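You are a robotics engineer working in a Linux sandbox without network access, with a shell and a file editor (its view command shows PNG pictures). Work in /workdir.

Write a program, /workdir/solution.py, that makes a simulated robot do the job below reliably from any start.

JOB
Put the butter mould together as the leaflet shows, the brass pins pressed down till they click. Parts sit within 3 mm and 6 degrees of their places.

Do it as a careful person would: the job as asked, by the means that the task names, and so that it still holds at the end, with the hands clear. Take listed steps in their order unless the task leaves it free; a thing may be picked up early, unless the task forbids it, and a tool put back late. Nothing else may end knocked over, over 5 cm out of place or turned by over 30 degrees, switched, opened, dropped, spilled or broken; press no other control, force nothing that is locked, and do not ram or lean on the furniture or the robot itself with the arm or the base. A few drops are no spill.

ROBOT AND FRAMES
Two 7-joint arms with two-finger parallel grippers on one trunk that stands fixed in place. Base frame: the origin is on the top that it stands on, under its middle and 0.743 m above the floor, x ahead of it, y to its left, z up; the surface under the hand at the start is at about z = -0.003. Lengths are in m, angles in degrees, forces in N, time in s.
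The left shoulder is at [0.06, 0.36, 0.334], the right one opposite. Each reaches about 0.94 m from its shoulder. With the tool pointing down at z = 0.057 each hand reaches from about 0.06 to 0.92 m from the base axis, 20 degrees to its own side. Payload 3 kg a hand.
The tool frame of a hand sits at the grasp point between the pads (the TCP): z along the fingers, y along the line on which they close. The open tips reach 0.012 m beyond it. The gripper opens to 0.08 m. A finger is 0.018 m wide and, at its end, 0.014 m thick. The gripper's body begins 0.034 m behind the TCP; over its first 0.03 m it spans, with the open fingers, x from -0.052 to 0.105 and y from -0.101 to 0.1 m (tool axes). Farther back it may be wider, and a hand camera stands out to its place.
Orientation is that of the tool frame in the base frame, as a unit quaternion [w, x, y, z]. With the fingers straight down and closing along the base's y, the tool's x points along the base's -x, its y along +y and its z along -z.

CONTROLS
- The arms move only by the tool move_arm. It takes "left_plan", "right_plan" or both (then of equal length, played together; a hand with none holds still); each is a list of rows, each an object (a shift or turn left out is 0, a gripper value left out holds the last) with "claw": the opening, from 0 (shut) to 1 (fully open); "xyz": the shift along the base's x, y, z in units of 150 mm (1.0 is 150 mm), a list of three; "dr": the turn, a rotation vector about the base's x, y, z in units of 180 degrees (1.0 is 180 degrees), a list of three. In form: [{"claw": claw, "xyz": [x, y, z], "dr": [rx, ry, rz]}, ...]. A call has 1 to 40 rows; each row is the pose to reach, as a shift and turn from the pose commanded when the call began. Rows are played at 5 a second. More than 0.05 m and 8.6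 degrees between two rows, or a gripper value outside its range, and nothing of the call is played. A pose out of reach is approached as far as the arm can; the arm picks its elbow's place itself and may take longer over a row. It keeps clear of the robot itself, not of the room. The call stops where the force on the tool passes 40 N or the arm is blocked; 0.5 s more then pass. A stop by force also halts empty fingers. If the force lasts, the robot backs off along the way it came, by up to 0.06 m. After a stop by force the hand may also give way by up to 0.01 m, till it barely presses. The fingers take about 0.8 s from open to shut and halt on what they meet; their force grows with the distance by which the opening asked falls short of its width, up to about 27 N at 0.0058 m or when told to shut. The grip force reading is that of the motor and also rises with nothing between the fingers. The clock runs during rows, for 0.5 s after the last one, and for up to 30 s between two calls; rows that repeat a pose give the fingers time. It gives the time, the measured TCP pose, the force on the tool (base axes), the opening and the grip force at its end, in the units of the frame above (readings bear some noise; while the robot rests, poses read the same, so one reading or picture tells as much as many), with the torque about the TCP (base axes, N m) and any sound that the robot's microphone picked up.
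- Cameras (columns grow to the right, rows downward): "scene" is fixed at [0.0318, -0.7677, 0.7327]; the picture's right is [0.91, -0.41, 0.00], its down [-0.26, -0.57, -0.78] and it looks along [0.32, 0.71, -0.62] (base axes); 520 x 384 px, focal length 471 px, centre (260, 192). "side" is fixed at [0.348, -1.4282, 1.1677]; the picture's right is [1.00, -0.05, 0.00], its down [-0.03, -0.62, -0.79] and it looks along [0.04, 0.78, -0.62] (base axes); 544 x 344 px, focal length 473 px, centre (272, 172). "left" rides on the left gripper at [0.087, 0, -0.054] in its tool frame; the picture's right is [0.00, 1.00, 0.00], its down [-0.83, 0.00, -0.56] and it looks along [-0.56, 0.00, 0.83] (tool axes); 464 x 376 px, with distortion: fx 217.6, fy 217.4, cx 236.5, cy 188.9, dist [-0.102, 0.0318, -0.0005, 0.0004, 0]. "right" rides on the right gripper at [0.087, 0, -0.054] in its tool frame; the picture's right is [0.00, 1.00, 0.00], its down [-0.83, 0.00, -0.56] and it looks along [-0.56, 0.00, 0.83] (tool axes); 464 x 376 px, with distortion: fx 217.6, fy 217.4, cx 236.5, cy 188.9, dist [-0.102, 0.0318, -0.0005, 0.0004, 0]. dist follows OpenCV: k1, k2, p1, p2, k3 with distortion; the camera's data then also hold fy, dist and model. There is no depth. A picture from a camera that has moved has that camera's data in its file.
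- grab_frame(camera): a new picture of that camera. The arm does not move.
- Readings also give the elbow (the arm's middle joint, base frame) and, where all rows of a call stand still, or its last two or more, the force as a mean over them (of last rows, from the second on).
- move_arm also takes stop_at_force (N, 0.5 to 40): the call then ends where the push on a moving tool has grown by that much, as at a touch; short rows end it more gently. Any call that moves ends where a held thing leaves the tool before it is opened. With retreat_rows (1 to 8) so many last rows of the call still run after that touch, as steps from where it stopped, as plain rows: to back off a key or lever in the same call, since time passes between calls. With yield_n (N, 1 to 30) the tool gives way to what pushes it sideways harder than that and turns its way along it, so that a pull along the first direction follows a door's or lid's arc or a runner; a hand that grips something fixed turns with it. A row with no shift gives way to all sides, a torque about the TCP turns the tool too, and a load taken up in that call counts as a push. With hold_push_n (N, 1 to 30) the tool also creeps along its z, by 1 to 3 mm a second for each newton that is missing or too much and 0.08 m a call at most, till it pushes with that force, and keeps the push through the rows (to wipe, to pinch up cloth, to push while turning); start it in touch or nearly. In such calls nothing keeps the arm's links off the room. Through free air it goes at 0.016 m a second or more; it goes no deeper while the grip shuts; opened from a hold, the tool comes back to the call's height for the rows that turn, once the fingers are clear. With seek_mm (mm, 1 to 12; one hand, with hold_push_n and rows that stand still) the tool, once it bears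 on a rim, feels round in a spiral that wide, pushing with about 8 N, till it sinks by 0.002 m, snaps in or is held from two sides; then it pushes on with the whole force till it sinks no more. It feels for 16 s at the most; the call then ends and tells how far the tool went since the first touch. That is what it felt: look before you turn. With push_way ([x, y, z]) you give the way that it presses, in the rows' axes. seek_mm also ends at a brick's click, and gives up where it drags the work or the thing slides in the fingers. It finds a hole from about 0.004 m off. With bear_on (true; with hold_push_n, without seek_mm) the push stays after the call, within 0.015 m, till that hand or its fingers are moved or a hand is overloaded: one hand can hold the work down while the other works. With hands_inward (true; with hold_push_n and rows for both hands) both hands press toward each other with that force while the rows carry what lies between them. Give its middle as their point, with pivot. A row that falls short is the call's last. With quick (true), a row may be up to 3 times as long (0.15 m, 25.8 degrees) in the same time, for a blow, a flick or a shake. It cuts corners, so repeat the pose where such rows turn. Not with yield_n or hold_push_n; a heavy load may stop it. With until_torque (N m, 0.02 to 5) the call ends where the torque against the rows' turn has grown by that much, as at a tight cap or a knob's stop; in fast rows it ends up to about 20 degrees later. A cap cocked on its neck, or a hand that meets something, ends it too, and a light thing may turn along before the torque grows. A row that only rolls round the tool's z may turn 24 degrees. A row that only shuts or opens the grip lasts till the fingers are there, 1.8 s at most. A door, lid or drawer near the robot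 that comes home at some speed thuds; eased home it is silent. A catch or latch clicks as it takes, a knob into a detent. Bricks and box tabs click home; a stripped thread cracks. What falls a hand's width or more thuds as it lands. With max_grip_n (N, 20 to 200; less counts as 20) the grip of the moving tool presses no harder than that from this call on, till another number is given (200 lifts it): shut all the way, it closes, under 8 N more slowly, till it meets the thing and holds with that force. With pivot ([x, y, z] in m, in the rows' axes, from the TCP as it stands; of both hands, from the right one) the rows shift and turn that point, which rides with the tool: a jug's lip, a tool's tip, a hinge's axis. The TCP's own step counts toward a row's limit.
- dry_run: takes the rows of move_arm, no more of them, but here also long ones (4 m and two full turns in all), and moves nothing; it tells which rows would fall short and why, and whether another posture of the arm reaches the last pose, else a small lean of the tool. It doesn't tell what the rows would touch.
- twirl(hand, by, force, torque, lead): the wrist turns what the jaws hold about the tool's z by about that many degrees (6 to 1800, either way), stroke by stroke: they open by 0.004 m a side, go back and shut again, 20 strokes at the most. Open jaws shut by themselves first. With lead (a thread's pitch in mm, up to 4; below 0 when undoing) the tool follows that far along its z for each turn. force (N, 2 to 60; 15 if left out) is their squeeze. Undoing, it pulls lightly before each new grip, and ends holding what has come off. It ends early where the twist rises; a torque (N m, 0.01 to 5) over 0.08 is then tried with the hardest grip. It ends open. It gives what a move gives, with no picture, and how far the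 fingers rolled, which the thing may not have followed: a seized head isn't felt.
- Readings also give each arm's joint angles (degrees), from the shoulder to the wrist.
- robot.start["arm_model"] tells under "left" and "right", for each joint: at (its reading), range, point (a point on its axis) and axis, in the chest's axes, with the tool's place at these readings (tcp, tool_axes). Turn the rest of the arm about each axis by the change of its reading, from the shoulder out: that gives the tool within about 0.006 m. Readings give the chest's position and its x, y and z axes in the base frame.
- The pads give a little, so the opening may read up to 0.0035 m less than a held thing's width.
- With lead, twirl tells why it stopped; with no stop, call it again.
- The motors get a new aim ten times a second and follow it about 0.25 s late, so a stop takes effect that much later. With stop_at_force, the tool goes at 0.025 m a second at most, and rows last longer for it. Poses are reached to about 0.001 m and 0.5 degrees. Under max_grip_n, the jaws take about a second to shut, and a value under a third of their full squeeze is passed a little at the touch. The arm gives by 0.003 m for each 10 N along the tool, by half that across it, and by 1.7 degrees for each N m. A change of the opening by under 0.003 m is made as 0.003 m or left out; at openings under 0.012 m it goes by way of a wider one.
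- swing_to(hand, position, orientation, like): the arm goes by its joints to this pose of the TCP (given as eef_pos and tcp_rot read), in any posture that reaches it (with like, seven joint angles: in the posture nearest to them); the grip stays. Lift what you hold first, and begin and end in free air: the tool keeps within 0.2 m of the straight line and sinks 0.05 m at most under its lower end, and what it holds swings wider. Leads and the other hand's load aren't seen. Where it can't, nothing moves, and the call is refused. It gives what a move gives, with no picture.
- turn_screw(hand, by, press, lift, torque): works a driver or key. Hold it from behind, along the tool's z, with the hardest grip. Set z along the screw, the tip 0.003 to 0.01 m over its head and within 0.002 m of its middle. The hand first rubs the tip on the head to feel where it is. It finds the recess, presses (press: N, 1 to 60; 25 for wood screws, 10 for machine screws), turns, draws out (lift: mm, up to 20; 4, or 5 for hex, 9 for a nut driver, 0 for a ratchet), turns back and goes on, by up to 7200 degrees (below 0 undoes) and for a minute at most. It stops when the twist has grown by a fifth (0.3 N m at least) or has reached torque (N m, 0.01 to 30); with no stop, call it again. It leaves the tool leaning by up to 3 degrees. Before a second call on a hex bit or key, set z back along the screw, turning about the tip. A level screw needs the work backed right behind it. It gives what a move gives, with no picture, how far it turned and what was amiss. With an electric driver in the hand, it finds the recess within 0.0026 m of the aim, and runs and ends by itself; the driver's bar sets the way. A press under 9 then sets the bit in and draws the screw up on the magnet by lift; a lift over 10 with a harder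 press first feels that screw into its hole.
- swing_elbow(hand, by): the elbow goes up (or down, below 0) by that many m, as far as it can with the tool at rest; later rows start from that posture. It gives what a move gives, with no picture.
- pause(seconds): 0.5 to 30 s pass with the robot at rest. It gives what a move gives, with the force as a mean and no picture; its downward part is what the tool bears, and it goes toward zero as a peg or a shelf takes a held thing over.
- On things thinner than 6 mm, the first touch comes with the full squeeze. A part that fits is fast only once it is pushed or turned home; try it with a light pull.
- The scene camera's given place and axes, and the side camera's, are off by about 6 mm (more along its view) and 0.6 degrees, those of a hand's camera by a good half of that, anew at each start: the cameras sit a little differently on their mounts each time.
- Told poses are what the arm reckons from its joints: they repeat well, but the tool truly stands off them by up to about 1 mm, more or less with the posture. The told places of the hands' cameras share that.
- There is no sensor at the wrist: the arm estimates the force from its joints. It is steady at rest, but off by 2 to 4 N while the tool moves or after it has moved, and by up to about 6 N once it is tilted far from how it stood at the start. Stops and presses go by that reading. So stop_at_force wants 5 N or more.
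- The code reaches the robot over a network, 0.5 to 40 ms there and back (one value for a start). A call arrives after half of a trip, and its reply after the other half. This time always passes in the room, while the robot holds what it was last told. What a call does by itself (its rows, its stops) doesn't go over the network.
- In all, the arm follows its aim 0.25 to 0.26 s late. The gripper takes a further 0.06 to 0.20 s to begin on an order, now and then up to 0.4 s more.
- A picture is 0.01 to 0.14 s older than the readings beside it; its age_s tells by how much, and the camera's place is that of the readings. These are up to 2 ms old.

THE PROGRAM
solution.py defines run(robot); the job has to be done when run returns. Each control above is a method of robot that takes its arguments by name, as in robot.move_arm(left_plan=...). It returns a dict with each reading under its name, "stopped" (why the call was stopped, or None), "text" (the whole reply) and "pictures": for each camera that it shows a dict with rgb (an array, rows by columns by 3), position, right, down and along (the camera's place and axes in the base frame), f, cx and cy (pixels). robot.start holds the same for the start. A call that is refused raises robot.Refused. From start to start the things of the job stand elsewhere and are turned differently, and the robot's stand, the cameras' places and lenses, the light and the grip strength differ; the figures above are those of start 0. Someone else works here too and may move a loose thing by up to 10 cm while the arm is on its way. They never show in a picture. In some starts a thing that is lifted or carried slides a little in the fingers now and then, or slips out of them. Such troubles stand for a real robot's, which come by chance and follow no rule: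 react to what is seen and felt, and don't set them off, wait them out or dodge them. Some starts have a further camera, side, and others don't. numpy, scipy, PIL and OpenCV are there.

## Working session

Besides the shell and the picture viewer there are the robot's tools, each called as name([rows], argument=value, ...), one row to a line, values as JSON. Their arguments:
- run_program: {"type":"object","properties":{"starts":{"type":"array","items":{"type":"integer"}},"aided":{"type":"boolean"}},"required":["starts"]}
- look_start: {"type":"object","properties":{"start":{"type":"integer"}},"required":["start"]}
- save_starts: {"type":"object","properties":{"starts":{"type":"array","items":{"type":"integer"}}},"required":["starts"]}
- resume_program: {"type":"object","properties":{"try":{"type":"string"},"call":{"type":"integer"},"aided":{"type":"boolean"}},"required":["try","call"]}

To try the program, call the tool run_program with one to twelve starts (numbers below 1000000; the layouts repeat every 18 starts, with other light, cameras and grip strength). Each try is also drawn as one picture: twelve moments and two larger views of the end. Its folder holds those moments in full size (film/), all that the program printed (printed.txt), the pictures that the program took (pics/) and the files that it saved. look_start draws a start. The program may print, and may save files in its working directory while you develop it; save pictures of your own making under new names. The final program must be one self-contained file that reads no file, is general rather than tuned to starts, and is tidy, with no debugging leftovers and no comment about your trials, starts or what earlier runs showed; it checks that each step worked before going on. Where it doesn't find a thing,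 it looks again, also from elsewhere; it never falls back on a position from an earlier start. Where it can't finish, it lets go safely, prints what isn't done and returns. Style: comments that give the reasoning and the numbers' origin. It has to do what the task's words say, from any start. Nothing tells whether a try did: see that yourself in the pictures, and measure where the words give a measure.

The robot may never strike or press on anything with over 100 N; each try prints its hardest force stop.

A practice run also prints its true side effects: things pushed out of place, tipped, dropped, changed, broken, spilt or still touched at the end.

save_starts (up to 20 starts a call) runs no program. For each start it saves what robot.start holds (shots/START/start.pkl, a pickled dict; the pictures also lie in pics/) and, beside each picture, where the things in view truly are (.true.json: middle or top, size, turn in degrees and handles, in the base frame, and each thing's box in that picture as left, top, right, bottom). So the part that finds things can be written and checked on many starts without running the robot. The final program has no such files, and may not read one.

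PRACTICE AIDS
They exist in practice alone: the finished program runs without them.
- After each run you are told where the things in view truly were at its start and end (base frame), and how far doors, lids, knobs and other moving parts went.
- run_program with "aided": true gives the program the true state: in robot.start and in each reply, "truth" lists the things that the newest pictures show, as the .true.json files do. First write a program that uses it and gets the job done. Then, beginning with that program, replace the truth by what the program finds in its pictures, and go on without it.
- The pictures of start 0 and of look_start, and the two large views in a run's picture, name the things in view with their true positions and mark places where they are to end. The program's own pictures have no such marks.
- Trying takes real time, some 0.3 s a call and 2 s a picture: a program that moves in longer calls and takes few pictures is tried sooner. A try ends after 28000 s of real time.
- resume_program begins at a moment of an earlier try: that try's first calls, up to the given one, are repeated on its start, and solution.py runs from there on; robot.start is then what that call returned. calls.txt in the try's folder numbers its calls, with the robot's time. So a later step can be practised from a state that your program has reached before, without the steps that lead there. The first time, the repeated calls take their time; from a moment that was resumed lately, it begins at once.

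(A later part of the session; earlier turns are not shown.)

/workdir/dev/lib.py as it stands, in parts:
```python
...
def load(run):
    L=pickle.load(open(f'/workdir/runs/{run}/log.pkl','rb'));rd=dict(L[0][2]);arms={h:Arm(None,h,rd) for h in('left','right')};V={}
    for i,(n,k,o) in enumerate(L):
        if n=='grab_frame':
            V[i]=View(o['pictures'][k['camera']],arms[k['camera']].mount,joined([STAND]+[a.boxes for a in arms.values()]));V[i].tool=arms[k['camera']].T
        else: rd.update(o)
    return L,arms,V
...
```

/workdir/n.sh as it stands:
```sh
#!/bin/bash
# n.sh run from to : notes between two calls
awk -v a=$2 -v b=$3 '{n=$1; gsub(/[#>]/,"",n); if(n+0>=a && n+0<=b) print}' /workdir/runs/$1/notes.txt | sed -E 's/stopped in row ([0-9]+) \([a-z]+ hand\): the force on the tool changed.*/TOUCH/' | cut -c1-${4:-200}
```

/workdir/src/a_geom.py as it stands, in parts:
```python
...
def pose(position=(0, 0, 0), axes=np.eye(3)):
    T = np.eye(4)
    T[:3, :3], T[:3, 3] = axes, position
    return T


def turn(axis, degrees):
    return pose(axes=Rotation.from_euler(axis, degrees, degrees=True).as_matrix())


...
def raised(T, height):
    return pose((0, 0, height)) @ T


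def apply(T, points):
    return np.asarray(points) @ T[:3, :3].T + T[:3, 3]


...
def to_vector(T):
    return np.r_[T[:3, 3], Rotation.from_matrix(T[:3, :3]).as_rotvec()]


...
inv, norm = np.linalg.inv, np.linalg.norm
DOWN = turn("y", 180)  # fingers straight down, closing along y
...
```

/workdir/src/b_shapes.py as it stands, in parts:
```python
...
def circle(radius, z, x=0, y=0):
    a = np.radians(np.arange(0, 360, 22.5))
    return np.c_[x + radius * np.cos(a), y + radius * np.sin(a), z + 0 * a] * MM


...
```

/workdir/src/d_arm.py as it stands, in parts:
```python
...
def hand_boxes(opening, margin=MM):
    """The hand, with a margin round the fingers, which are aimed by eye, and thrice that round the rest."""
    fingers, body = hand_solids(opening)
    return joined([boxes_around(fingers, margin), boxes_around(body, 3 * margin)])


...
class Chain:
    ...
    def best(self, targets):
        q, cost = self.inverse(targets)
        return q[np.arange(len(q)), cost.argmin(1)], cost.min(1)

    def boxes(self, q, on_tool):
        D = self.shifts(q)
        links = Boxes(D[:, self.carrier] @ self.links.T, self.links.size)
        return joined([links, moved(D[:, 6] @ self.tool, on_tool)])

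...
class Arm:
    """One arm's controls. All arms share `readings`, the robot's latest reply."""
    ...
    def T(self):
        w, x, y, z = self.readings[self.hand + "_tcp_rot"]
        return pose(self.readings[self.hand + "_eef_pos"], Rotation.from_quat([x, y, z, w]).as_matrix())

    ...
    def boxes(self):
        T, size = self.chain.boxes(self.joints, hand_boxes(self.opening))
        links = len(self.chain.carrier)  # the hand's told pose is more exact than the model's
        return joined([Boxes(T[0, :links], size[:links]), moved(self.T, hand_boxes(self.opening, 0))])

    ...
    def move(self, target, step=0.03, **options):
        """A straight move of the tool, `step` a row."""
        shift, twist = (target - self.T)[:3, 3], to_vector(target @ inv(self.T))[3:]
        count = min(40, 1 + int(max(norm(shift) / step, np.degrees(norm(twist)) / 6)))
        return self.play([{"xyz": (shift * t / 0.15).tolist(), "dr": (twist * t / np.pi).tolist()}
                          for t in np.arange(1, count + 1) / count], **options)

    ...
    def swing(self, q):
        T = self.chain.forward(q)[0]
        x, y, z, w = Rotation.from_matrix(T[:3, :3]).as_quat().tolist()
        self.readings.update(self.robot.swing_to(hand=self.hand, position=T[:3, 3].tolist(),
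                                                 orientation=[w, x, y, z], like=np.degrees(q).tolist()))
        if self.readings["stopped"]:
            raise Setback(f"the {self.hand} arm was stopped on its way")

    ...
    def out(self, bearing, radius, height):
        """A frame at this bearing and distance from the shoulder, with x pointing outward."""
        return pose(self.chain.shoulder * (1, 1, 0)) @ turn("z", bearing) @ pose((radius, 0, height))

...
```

View /workdir/runs/011_start1/film.png

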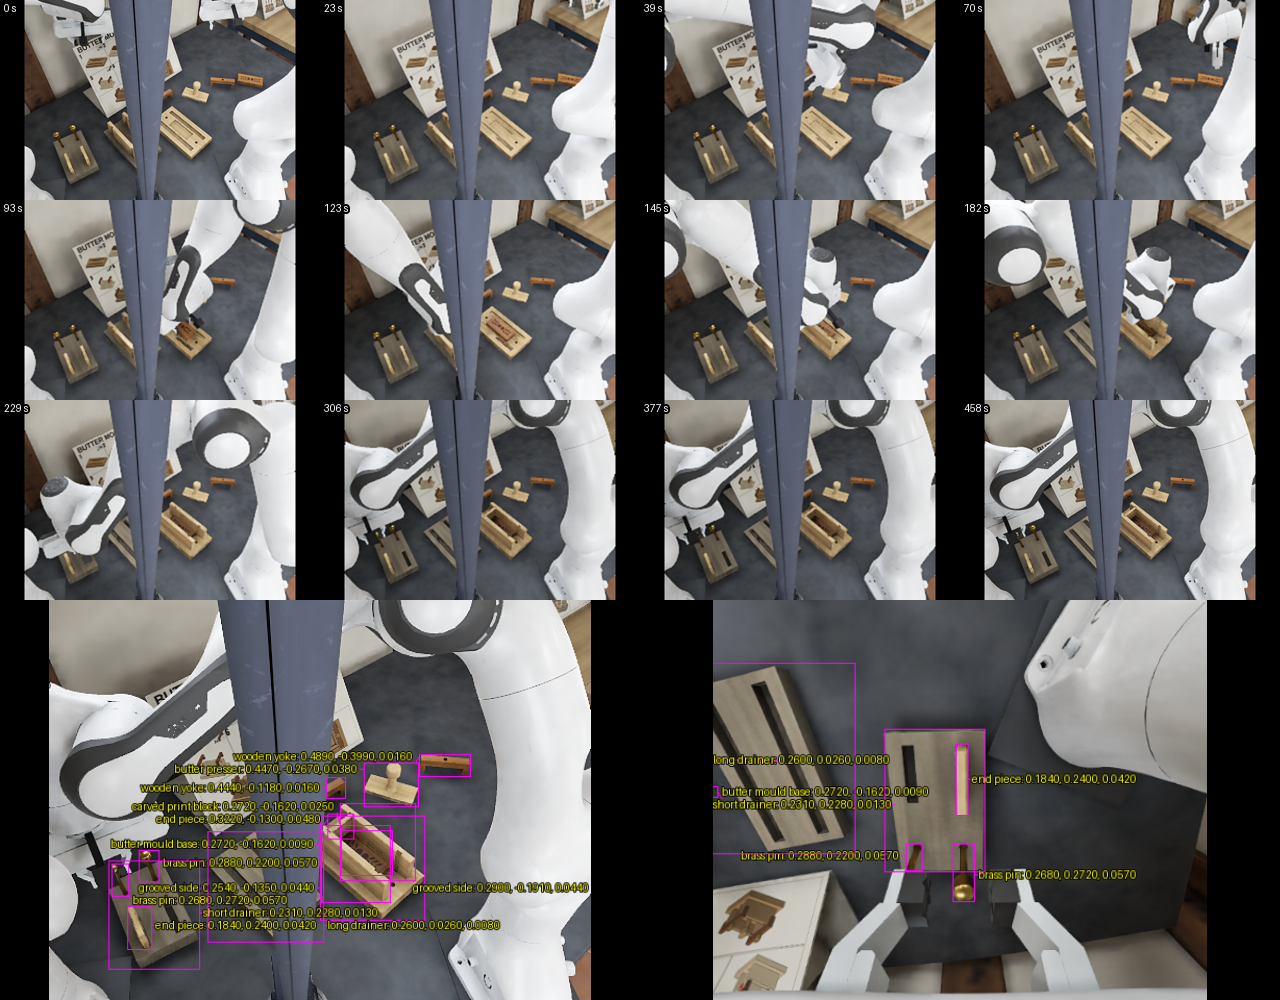

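```bash
cd /workdir; ./n.sh 011_start1 179 179 900 | cut -c80-; ./n.sh 011_start3 98 111 400 | grep -v -E 'track|aim'; cat > src/x_guard.py <<'E'
import pickle,time
def run(robot):
    rd=dict(robot.start);L,R=[Arm(robot,h,rd) for h in('left','right')]
    for a in(L,R):a.move(raised(a.T,.42-a.T[2,3]))
    L.swing(L.chain.best(np.array([L.out(20,.4,.7)@DOWN]))[0][0])
    R.swing(R.chain.best(np.array([pose((.4,-.05,.3))@DOWN]))[0][0])
    rng=np.random.default_rng(0);out=[];t0=time.time()
    for n in range(900):
        kind=('other','own','stand')[n%3] if n<450 else ('other','own')[n%2]
        c,ang=dict(other=((.06,.36),rng.uniform(-80,-10)),own=((.06,-.36),rng.uniform(-10,80)),stand=((0,0),rng.uniform(-60,60)))[kind]
        z=rng.uniform(.03,.26);d=np.r_[np.cos(np.radians(ang)),np.sin(np.radians(ang)),0]
        A=turn('z',rng.uniform(-130,170))@DOWN@turn('y',rng.choice([0,0,rng.uniform(-55,55),rng.uniform(-55,55)]))
        Ts=[pose(np.r_[c,z]+d*r)@A for r in .40-np.arange(40)*.008]
        rows=[{'xyz':((T-R.T)[:3,3]/.15).tolist(),'dr':(to_vector(T@inv(R.T))[3:]/np.pi).tolist()} for T in Ts]
        try: out.append((kind,Ts,robot.dry_run(right_plan=rows)['text']))
        except robot.Refused as e: out.append((kind,Ts,'REFUSED '+str(e)))
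        if time.time()-t0>900:break
    pickle.dump((rd,out),open('guard.pkl','wb'));print(len(out),time.time()-t0)
    for o in out[:3]:print(o[2][:700])
E
cat src/a_geom.py src/b_shapes.py src/c_vision.py src/d_arm.py src/x_guard.py > solution.py
```

```text
] 25.90  right hand out of reach, approached as far as the arm can: row 5 (row 5: the arm would meet the robot's body; short by 0.004 m and 0.0 degrees) 
98> seat <grooved off[0.7 0.4 -0.4 0.2 -0.8 0] err[-0.6 -0.6 1.6 -0.1 0]> 0.83
  #99 move l 137.90 [280.8 121.1 192.4] [74 7 -22 134 -7 89 -8] [0.6 2.8 -0.5] 29.90   
99> plan left <grooved off[0.2 -0.3 0.3 -0.1 -0.2 0.1] err[0.2 -1.3 2.1 -0.4 0]> 4.76 [-0 0 -0.055 0.733 -0 -3.055] False [0 -0.033 0.014]
  #100 swin l 141.00 [420.9 360.8 300] [34 -21 -52 143 27 79 51] [-1.4 -2.1 -2.7] 29.90   
  #101 swin l 143.90 [379.6 453.1 175.3] [50 -28 -57 161 118 -17 39] [-2.2 -1.2 -0.1] 29.90   
  #104 move l 145.80 [379.6 453 175.3] [50 -28 -57 161 118 -17 39] [-1.9 -0.8 -0.2] 29.90   
  #105 move l 147.30 [380.9 452.3 106.7] [42 -3 -50 161 126 7 37] [-1 -1.7 0.4] 29.90   
  #108 move l 149.30 [381 452.3 106.3] [42 -2 -50 161 126 7 37] [-1 -1.6 0.3] 29.90   
  #109 move l 150.30 [379.7 452.3 84.1] [41 5 -50 160 129 14 36] [-1.7 -0.9 -1.3] 29.90   
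  #110 move l 152.00 [379.7 451.7 54.2] [40 14 -48 160 133 22 36] [-1.6 -1.7 -0.1] 29.90   
  #111 move l 153.10 [379.6 451.8 54.1] [40 14 -48 160 133 22 36] [-1.7 -1.7 0.5] 14.00   
```

run_program(starts=[0], aided=true)

```text
start 0: the program ran to its end; ended at 14 s after 904 calls; force stops 0; side effects: none; picture: runs/012_start0/film.png
truly, at the start (base frame, m): butter mould base middle [0.228, -0.105, 0.008], turned -169.0 degrees; carved print block middle [0.417, -0.021, 0.007], turned -76.0 degrees; grooved side middle [0.235, 0.138, 0.037], turned 13.0 degrees; end piece middle [0.383, 0.354, 0.041], turned -104.0 degrees; wooden yoke middle [0.429, -0.15, 0.015], turned 63.0 degrees; grooved side middle [0.25, 0.073, 0.037], turned 13.0 degrees; end piece middle [0.369, 0.3, 0.041], turned -104.0 degrees; wooden yoke middle [0.634, -0.38, 0.015], turned -104.0 degrees; butter presser middle [0.363, -0.344, 0.037], turned -67.0 degrees; brass pin middle [0.47, 0.332, 0.055], turned -104.0 degrees; brass pin middle [0.456, 0.278, 0.055], turned -104.0 degrees; leaflet middle [0.649, 0.018, 0.129], turned -82.0 degrees; short drainer middle [0.415, 0.317, 0.012], turned -104.0 degrees; long drainer middle [0.242, 0.105, 0.007], turned -77.0 degrees
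truly, at the end (base frame, m): butter mould base middle [0.228, -0.105, 0.008], turned -169.0 degrees; carved print block middle [0.417, -0.021, 0.007], turned -76.0 degrees; grooved side middle [0.235, 0.138, 0.037], turned 13.0 degrees; end piece middle [0.383, 0.354, 0.041], turned -104.0 degrees; wooden yoke middle [0.429, -0.15, 0.015], turned 63.0 degrees; grooved side middle [0.25, 0.073, 0.037], turned 13.0 degrees; end piece middle [0.369, 0.3, 0.041], turned -104.0 degrees; wooden yoke middle [0.634, -0.38, 0.015], turned -104.0 degrees; butter presser middle [0.363, -0.344, 0.037], turned -67.0 degrees; brass pin middle [0.47, 0.332, 0.055], turned -104.0 degrees; brass pin middle [0.456, 0.278, 0.055], turned -104.0 degrees; leaflet middle [0.649, 0.018, 0.129], turned -82.0 degrees; long drainer middle [0.242, 0.105, 0.007], turned -77.0 degrees
900 317.74601793289185
right hand would fall short: row 31, 32, 33, 34, 35, 36, 37, 38, 39, 40 (row 31: the arm would meet the other arm; short by 0.009 m and 0.0 degrees; no clear posture reaches the last pose from here)
right hand would fall short: row 22, 23, 24, 25, 26, 27, 28, 29, 30, 31, 32, 33, 34, 35, 36, 37, 38, 39, 40 (row 22: the arm would meet the robot's body; short by 0.008 m and 0.0 degrees; no clear posture reaches the last pose from here)
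right hand would fall short: row 38, 39, 40 (row 38: the arm would meet the robot's body; short by 0.011 m and 0.0 degrees; no clear posture reaches the last pose from here; it does with the tool turned by [1.0, 15.0, 0.0] degrees about the base axes)
```

```bash
cd /workdir/dev; cat > guard.py <<'E'
from lib import *
import re,collections
from scipy.optimize import least_squares
rd,out=pickle.load(open('../runs/012_start0/guard.pkl','rb'));L,R=[Arm(None,h,rd) for h in('left','right')]
D=[];cnt=collections.Counter()
for kind,Ts,t in out:
    m=re.search(r'\(row (\d+): ([^;]*); short by ([\d.]+) m and ([\d.]+)',t)
    cnt[kind,m and re.sub(r'[\d.-]+','',m[2])]+=1
    if m and int(m[1])>1 and ('meet' in m[2]) and float(m[4])<1:
        i=int(m[1])-1;D.append((kind,m[2],(Ts[i]+Ts[i-1])/2))
for k,v in cnt.items():print(k,v)
hb=hand_boxes(.08,0)
im=np.full((700,1800,3),255,np.uint8);cols=[(0,0,255),(0,160,0),(255,0,0),(0,0,0),(255,0,255),(0,200,200),(200,200,0),(100,100,100)]
E=[]
for kind,why,T in D:
    q,c=R.chain.best(T[None])
    if not np.isfinite(c[0]):continue
    B=R.chain.boxes(q,hb);c=dict(other=(.06,.36),own=(.06,-.36),stand=(0,0))[kind];E.append((kind,why,q[0],T))
    zs=np.arange(0,.4,.005);P=np.c_[0*zs+c[0],0*zs+c[1],zs];best=[]
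    for k in range(4,len(B.size)):
        l=apply(inv(B.T[0,k]),P);d=norm(np.maximum(abs(l)-B.size[k,:3],0),axis=1)-B.size[k,3];best.append((d.min(),zs[d.argmin()],k))
    d,z,k=min(best);g=0 if k<7 else 1 if k<13 else k-11
    x0=600*['other','own','stand'].index(kind)
    cv2.circle(im,(int(x0+d*2500),int(690-z*1600)),3,cols[g],-1 if 'body' in why else 1)
for x0 in(0,600,1200):
    for d in(0,.05,.1,.15,.2):im[::4,int(x0+d*2500)]=0
for z in(0,.1,.2,.3):im[int(690-z*1600),::4]=0
cv2.imwrite('a.png',im);pickle.dump(E,open('guardE.pkl','wb'))
E
python guard.py
```

```text
('other', 'the arm would meet the other arm') 239
('own', "the arm would meet the robot's body") 133
('stand', "the arm would meet the robot's body") 65
('own', 'joint  at its end ( is at the shoulder)') 126
('stand', None) 52
('other', "the arm would meet the robot's body") 119
('own', 'joint ,  at its end ( is at the shoulder)') 114
('other', 'joint  at its end ( is at the shoulder)') 10
('stand', 'the arm would meet the other arm') 12
('stand', 'joint ,  at its end ( is at the shoulder)') 13
('other', 'the arm is stretched') 4
('stand', 'joint  at its end ( is at the shoulder)') 8
('other', 'joint ,  at its end ( is at the shoulder)') 3
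('own', None) 1
('own', 'joint , ,  at its end ( is at the shoulder)') 1
```

View /workdir/dev/a.png

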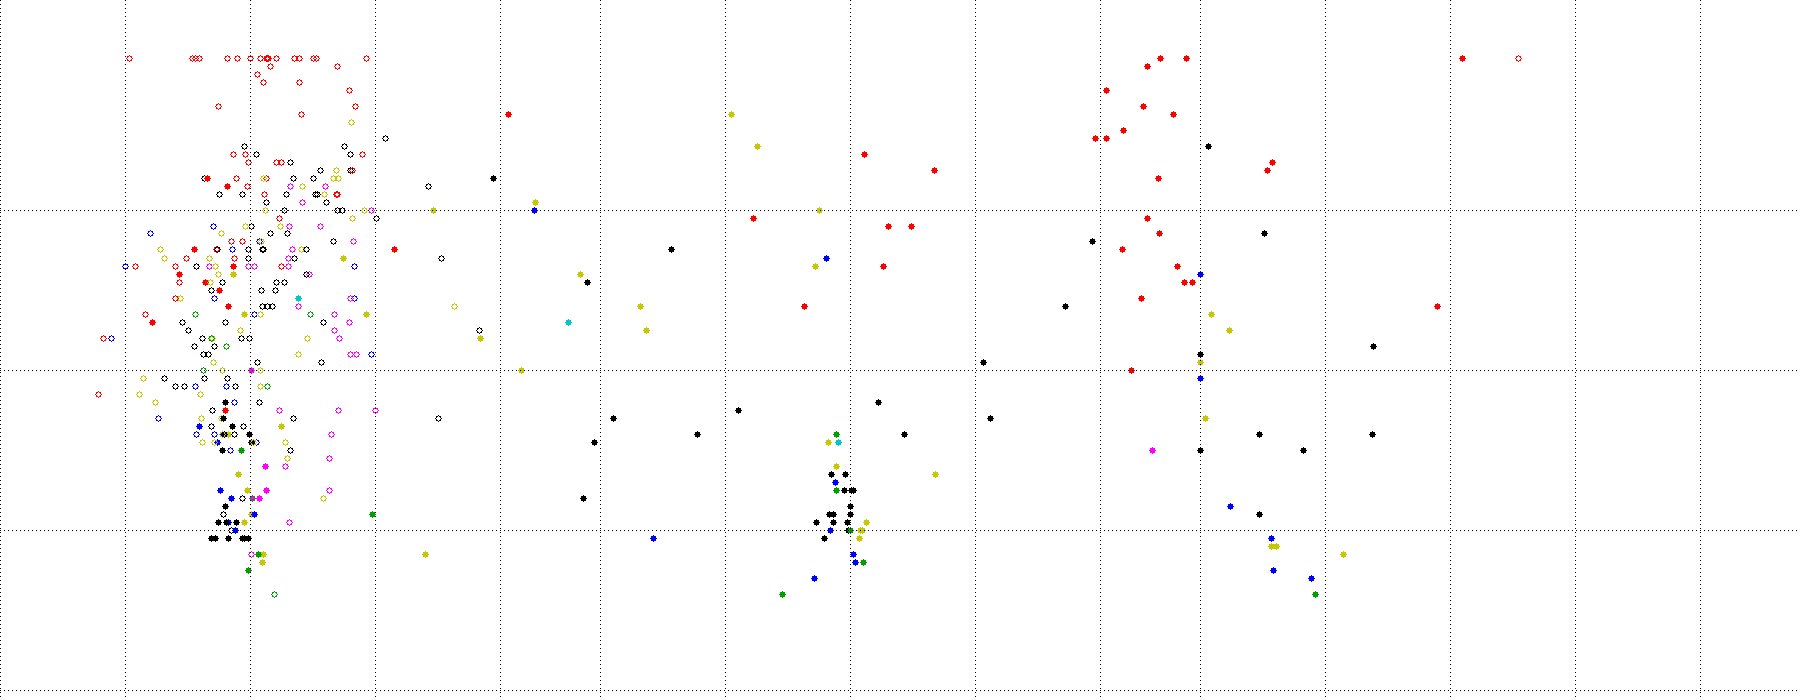

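```bash
cd /workdir && wc -l src/*.py && cat build.sh && cat src/a_geom.py src/b_shapes.py
```

```text
  131 src/a_geom.py
  164 src/b_shapes.py
  339 src/c_vision.py
  258 src/d_arm.py
  423 src/e_job.py
   41 src/x_collect.py
   19 src/x_guard.py
   50 src/z_rec.py
 1425 total
#!/bin/bash
# build.sh dev [extra python] | final
cd /workdir/src
if [ "$1" = final ]; then cat a_geom.py b_shapes.py c_vision.py d_arm.py e_job.py | grep -v '#DEV$' > ../solution.py
else (cat a_geom.py b_shapes.py c_vision.py d_arm.py e_job.py z_rec.py; echo "SURVEY_ONLY=False"; echo "$2") > ../solution.py; fi
python -m py_compile ../solution.py && wc -l ../solution.py
"""Put the butter mould together in the leaflet's order.

Print block, two grooved sides (grooves inward), two end pieces, two yokes, two
brass pins (pressed till they click), presser.

The hand cameras survey the table; things are found by colour and shape and then
measured by fitting their models' edges, which also calibrates the cameras' mounts
and gives the table's height. For each part a planner picks the arm and the grasp.
The part is measured again just before it is gripped, once more in the fingers
together with the mould, and a last time in its seat.

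Poses are 4x4 matrices in the base frame. Lengths are in m unless marked mm.
"""
import itertools
from collections import namedtuple
from functools import cache

import cv2
import numpy as np
from scipy.sparse.csgraph import dijkstra
from scipy.spatial import ConvexHull
from scipy.spatial.transform import Rotation

MM = 0.001


class Setback(Exception):
    """A step did not work; the job looks again and plans anew."""


# ---------------------------------------------------------------------------
# Poses and boxes
# ---------------------------------------------------------------------------

def pose(position=(0, 0, 0), axes=np.eye(3)):
    T = np.eye(4)
    T[:3, :3], T[:3, 3] = axes, position
    return T


def turn(axis, degrees):
    return pose(axes=Rotation.from_euler(axis, degrees, degrees=True).as_matrix())


def place_mm(x, y, z, yaw=0):
    return pose(np.array([x, y, z]) * MM) @ turn("z", yaw)


def raised(T, height):
    return pose((0, 0, height)) @ T


def apply(T, points):
    return np.asarray(points) @ T[:3, :3].T + T[:3, 3]


def from_vector(v):
    """Pose from a shift and a rotation vector (radians)."""
    return pose(v[:3], Rotation.from_rotvec(v[3:]).as_matrix())


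def to_vector(T):
    return np.r_[T[:3, 3], Rotation.from_matrix(T[:3, :3]).as_rotvec()]


def differs(A, B, distance, degrees):
    gap = to_vector(inv(A) @ B)
    return norm(gap[:3]) > distance or norm(gap[3:]) > np.radians(degrees)


inv, norm = np.linalg.inv, np.linalg.norm
DOWN = turn("y", 180)  # fingers straight down, closing along y

# Boxes with rounded corners: their poses (..., n, 4, 4) and, for each, three half
# extents and a radius. With extents of zero they also serve as capsules.
Boxes = namedtuple("Boxes", "T size")


def boxes_around(solids, radius=0.0):
    low = np.array([s.min(0) for s in solids])
    high = np.array([s.max(0) for s in solids])
    return Boxes(np.array([pose(c) for c in (low + high) / 2]),
                 np.c_[(high - low) / 2, np.full(len(solids), radius)])


def capsule(a, b, radius):
    along = np.subtract(b, a)
    axes = Rotation.align_vectors([along], [[0, 0, 1]])[0].as_matrix()
    return Boxes(pose(a + along / 2, axes)[None], np.array([[0, 0, norm(along) / 2, radius]]))


def moved(T, boxes):
    """The boxes carried along by one pose, or by each of a stack of poses."""
    return Boxes(T[..., None, :, :] @ boxes.T, boxes.size)


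def joined(groups):
    return Boxes(np.concatenate([g.T for g in groups], -3), np.vstack([g.size for g in groups]))


def clearance(moving, fixed, enough=0.06):
    """For each of a stack of box sets, its least distance from the fixed boxes.

    The gap along any direction is a lower bound of the distance. Tried are the 15
    separating axes and the line between the boxes' (nearly) closest points.
    """
    def nearest(T, half, point):
        local = np.einsum("...ji,...j->...i", T[..., :3, :3], point - T[..., :3, 3])
        local = np.clip(local, -half, half)
        return np.einsum("...ij,...j->...i", T[..., :3, :3], local) + T[..., :3, 3]

    centres = moving.T[:, :, None, :3, 3]
    rough = norm(nearest(fixed.T, fixed.size[:, :3], centres) - centres, axis=-1)
    rough -= (norm(moving.size[:, :3], axis=1) + moving.size[:, 3])[:, None] + fixed.size[:, 3]
    k, i, j = np.nonzero(rough < enough)
    A, a, B, b = moving.T[k, i], moving.size[i], fixed.T[j], fixed.size[j]
    on_a = A[:, :3, 3]
    for _ in range(3):
        on_b = nearest(B, b[:, :3], on_a)
        on_a = nearest(A, a[:, :3], on_b)
    u, v = A[:, :3, :3].transpose(0, 2, 1), B[:, :3, :3].transpose(0, 2, 1)
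    crossed = np.cross(u[:, :, None], v[:, None]).reshape(-1, 9, 3)
    axes = np.concatenate([u, v, crossed, (on_b - on_a)[:, None]], 1) + 1e-9
    axes /= norm(axes, axis=2, keepdims=True)
    gaps = (abs(axes @ (B - A)[:, :3, 3:]) - abs(axes @ A[:, :3, :3]) @ a[:, :3, None]
            - abs(axes @ B[:, :3, :3]) @ b[:, :3, None])
    least = np.full(len(moving.T), enough)
    np.minimum.at(least, k, gaps.max((1, 2), initial=-1) - a[:, 3] - b[:, 3])
    return least


# ---------------------------------------------------------------------------
# The things. Their measured sizes are in mm, the origin is the middle of the foot.
# ---------------------------------------------------------------------------

def cuboid(*ranges):
    """Corners of a box; a range is (from, to), or a width about zero."""
    spans = [r if np.ndim(r) else (-r / 2, r / 2) for r in ranges]
    return np.array(list(itertools.product(*spans))) * MM


def rectangle(length, width, z, x=0, y=0):
    corners = ((1, 1), (-1, 1), (-1, -1), (1, -1))
    return np.array([(x + i * length / 2, y + j * width / 2, z) for i, j in corners]) * MM


def circle(radius, z, x=0, y=0):
    a = np.radians(np.arange(0, 360, 22.5))
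    return np.c_[x + radius * np.cos(a), y + radius * np.sin(a), z + 0 * a] * MM


def slab(length, width, foot, top, foot_chamfer=0, top_chamfer=0):
    levels = ((foot, foot_chamfer), (foot + foot_chamfer, 0), (top - top_chamfer, 0), (top, top_chamfer))
    return np.vstack([rectangle(length - 2 * c, width - 2 * c, z) for z, c in levels])


def turned(*profile):
    """A round solid from (radius, height) pairs."""
    return np.vstack([circle(r, z) for r, z in profile])


class Shape:
    """Convex solids, and the outlines of holes in their top (marks)."""

    def __init__(self, name, colour, solids, marks=(), grip=None, is_round=False):
        self.name, self.colour, self.solids = name, colour, solids
        self.grip, self.is_round = grip, is_round  # the box that fingers take; round about z?
        self.boxes = boxes_around(solids)
        self.corners = np.vstack(solids)
        self.planes, edges = [], []
        hulls = [ConvexHull(points) for points in solids]
        for index, hull in enumerate(hulls):
            self.planes.append(np.unique(hull.equations.round(6), axis=0))
            for face, neighbours in enumerate(hull.neighbors):
                for k, other in enumerate(neighbours):
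                    normals = hull.equations[[face, other], :3]
                    if other > face and normals[0] @ normals[1] < 0.9999:
                        edges.append((hull.points[np.delete(hull.simplices[face], k)], normals, index))
        for mark in marks:
            edges += [(mark[[k - 1, k]], [(0, 0, 1)] * 2, -1) for k in range(len(mark))]
        self.ends, self.normals, self.owner = (np.array(column) for column in zip(*edges))
        self.middle = np.average(self.boxes.T[:, :3, 3], axis=0, weights=[h.volume for h in hulls])
        self.radius = norm(self.corners - self.middle, axis=1).max()

    def outside(self, points):
        """How far the points lie outside (below zero: inside)."""
        return np.min([(points @ p[:, :3].T + p[:, 3]).max(1) for p in self.planes], 0)

    def hides(self, eye, points, owner=None):
        """Which points the solids hide from the eye (or touch), other than each point's own solid."""
        hidden = np.zeros(len(points), bool)
        sight = points - eye
        if (norm(np.cross(sight, self.middle - eye), axis=1) < self.radius * norm(sight, axis=1)).any():
            for index, planes in enumerate(self.planes):
                a, b = (p @ planes[:, :3].T + planes[:, 3] - 0.3 * MM for p in (points, eye))
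                crossing = a / (a - b + 1e-12)
                enters, leaves = np.where(a > 0, crossing, 0).max(1), np.where(b > 0, crossing, 1).min(1)
                hidden |= (enters <= leaves) & ~((a > 0) & (b > 0)).any(1) & (owner != index)
        return hidden

    def outline(self, eye, step):
        """Points `step` radians apart on the edges that show: silhouette, sharp folds, marks.

        Returns them with their edges' directions and outward normals.
        """
        start, along = self.ends[:, 0], self.ends[:, 1] - self.ends[:, 0]
        sight = eye - self.ends.mean(1)
        distance = norm(sight, axis=1)
        facing = np.einsum("ijk,ik->ij", self.normals, sight) / distance[:, None]
        sharp = ((self.normals[:, 0] * self.normals[:, 1]).sum(1) < 0.3) | (self.owner < 0)
        shows = (facing.prod(1) < 0) | (sharp & (facing > 0.12).all(1))
        angle = np.r_[0, np.cumsum(shows * norm(np.cross(along, sight), axis=1) / distance ** 2)]
        at = np.arange(step / 2, angle[-1], step)
        edge = np.searchsorted(angle, at) - 1
        points = start[edge] + along[edge] * ((at - angle[edge]) / np.diff(angle)[edge])[:, None]
        lifted = points + np.outer(self.owner[edge] < 0, (0, 0, 0.5 * MM))
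        seen = ~self.hides(eye, lifted, self.owner[edge])
        return points[seen], along[edge[seen]], self.normals[edge[seen]].sum(1)


def side_solids():
    """A 176 x 14 x 64 board less two grooves, 11 wide and 5 deep, in its +y face."""
    board = slab(176, 14, 0, 64, 1.2, 1.2)
    cuts = [((-88, -7), (88, 2)), ((-88, 2), (-66, 7)), ((-55, 2), (55, 7)), ((66, 2), (88, 7))]
    return [np.clip(board, np.r_[low, 0] * MM, np.r_[high, 64] * MM) for low, high in cuts]


BOTH = (1, -1)
TABLE = np.array([0.83, 1.37])  # depth and length, in m
BASE = Shape("base", "yellow", [cuboid(210, 116, (0, 22))],
             [rectangle(93.2, 37.2, 22)] + [rectangle(177.4, 15.2, 22, y=33 * s) for s in BOTH]
             + [circle(4.6, 22, x=78 * s) for s in BOTH])
BLOCK = Shape("print block", "red", [slab(107.6, 49.9, 5.5, 21.5, 0.3, 0.9), slab(92, 36, 0, 5.5, 1.3)],
              [circle(6.1, 21.5, x=7.7 * s) * (1, 1.2, 1) for s in BOTH],  # the carving's two ovals
              grip=cuboid(107.6, 49.9, (5.5, 21.5)))
SIDE = Shape("grooved side", "yellow", side_solids(), grip=cuboid(176, 14, (0, 64)))
END = Shape("end piece", "yellow", [slab(10, 60.8, 0, 56, 2, 2)], grip=cuboid(10, 60.8, (0, 56)))
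YOKE = Shape("yoke", "red",
             [cuboid(18, 104, (20, 36))]
             + [np.vstack([cuboid(18, (40.6 * s, 52 * s), (5.7, 20)), cuboid(18, (43.4 * s, 52 * s), (0, 0))])
                for s in BOTH],
             [circle(4.6, 36)], grip=cuboid(18, 104, (20, 36)))
PIN = Shape("brass pin", "yellow",
            [turned((2.4, 0), (3.9, 3.7), (3.9, 86.4)), turned((9, 86.4), (9.9, 88.3), (9.9, 102.3), (6, 105.6))],
            grip=cuboid(20, 20, (86, 105.6)), is_round=True)
PRESSER = Shape("presser", "yellow",
                [slab(107, 49.3, 0, 11.6, 1.7, 0.7), turned((9, 11.6), (9, 50)),
                 turned((9, 50), (15, 58), (15, 75), (10.7, 78.5), (2, 80))],
                grip=cuboid(30, 30, (50, 80)), is_round=True)
LONG_DRAINER = Shape("long drainer", "yellow", [cuboid(116, 200, (0, 20))])
SHORT_DRAINER = Shape("short drainer", "yellow", [cuboid(104, 170, (0, 30))])
# The leaflet is a board that leans back by 30 degrees on its stand; its x points away from the reader.
LEANING = place_mm(-96, 0, 3) @ turn("y", 30)
LEAFLET = Shape("leaflet", "light", [apply(LEANING, cuboid((0, 4), 420, (0, 302)))])
LEAFLET.boxes = moved(LEANING, boxes_around([cuboid((0, 150), 420, (0, 302))], 3 * MM))

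# Where the drainers' slots hold their parts.
RACKS = {
    LONG_DRAINER: [(SIDE, place_mm(33 * s, 0, 8, 90)) for s in BOTH],
    SHORT_DRAINER: [(END, place_mm(28 * s, -40, 16)) for s in BOTH] + [(PIN, place_mm(28 * s, 50, 6)) for s in BOTH],
}

# The leaflet's steps: each kind of part with its seats on the base. The sides sink
# 8 mm into their slots, the yokes' bars rest on them, the pins' heads on the yokes.
STEPS = [
    (BLOCK, [place_mm(0, 0, 16.5)]),
    (SIDE, [place_mm(0, -33, 14), place_mm(0, 33, 14, 180)]),
    (END, [place_mm(60.5 * s, 0, 22) for s in BOTH]),
    (YOKE, [place_mm(78 * s, 0, 58) for s in BOTH]),
    (PIN, [place_mm(78 * s, 0, 8) for s in BOTH]),
    (PRESSER, [place_mm(0, 0, 38)]),
]


def equal_turns(shape):
    """The turns about its own z that leave a part looking and fitting the same."""
    step = {SIDE: 360, SHORT_DRAINER: 360, LEAFLET: 360, PIN: 30}.get(shape, 180)
    return [turn("z", a) for a in range(0, 360, step)]


@cache
def resting_poses(shape):
    """The distinct ways a part can rest on a level top at the origin, upright first."""
    hull = ConvexHull(shape.corners)
    found = [pose()]
    for plane in np.unique(hull.equations.round(5), axis=0):
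        T = pose(axes=Rotation.align_vectors([(0, 0, -1)], [plane[:3]])[0].as_matrix()) @ pose(-shape.middle)
        height = -apply(T, shape.corners)[:, 2].min()
        under_middle = shape.middle + height * plane[:3]
        stands = (hull.equations @ np.r_[under_middle, 1]).max() < 0.02 * MM
        if stands and all(norm(apply(E, T[2, :3]) - old[2, :3]) > 0.3 for old in found for E in equal_turns(shape)):
            found.append(raised(T, height))
    return found
```

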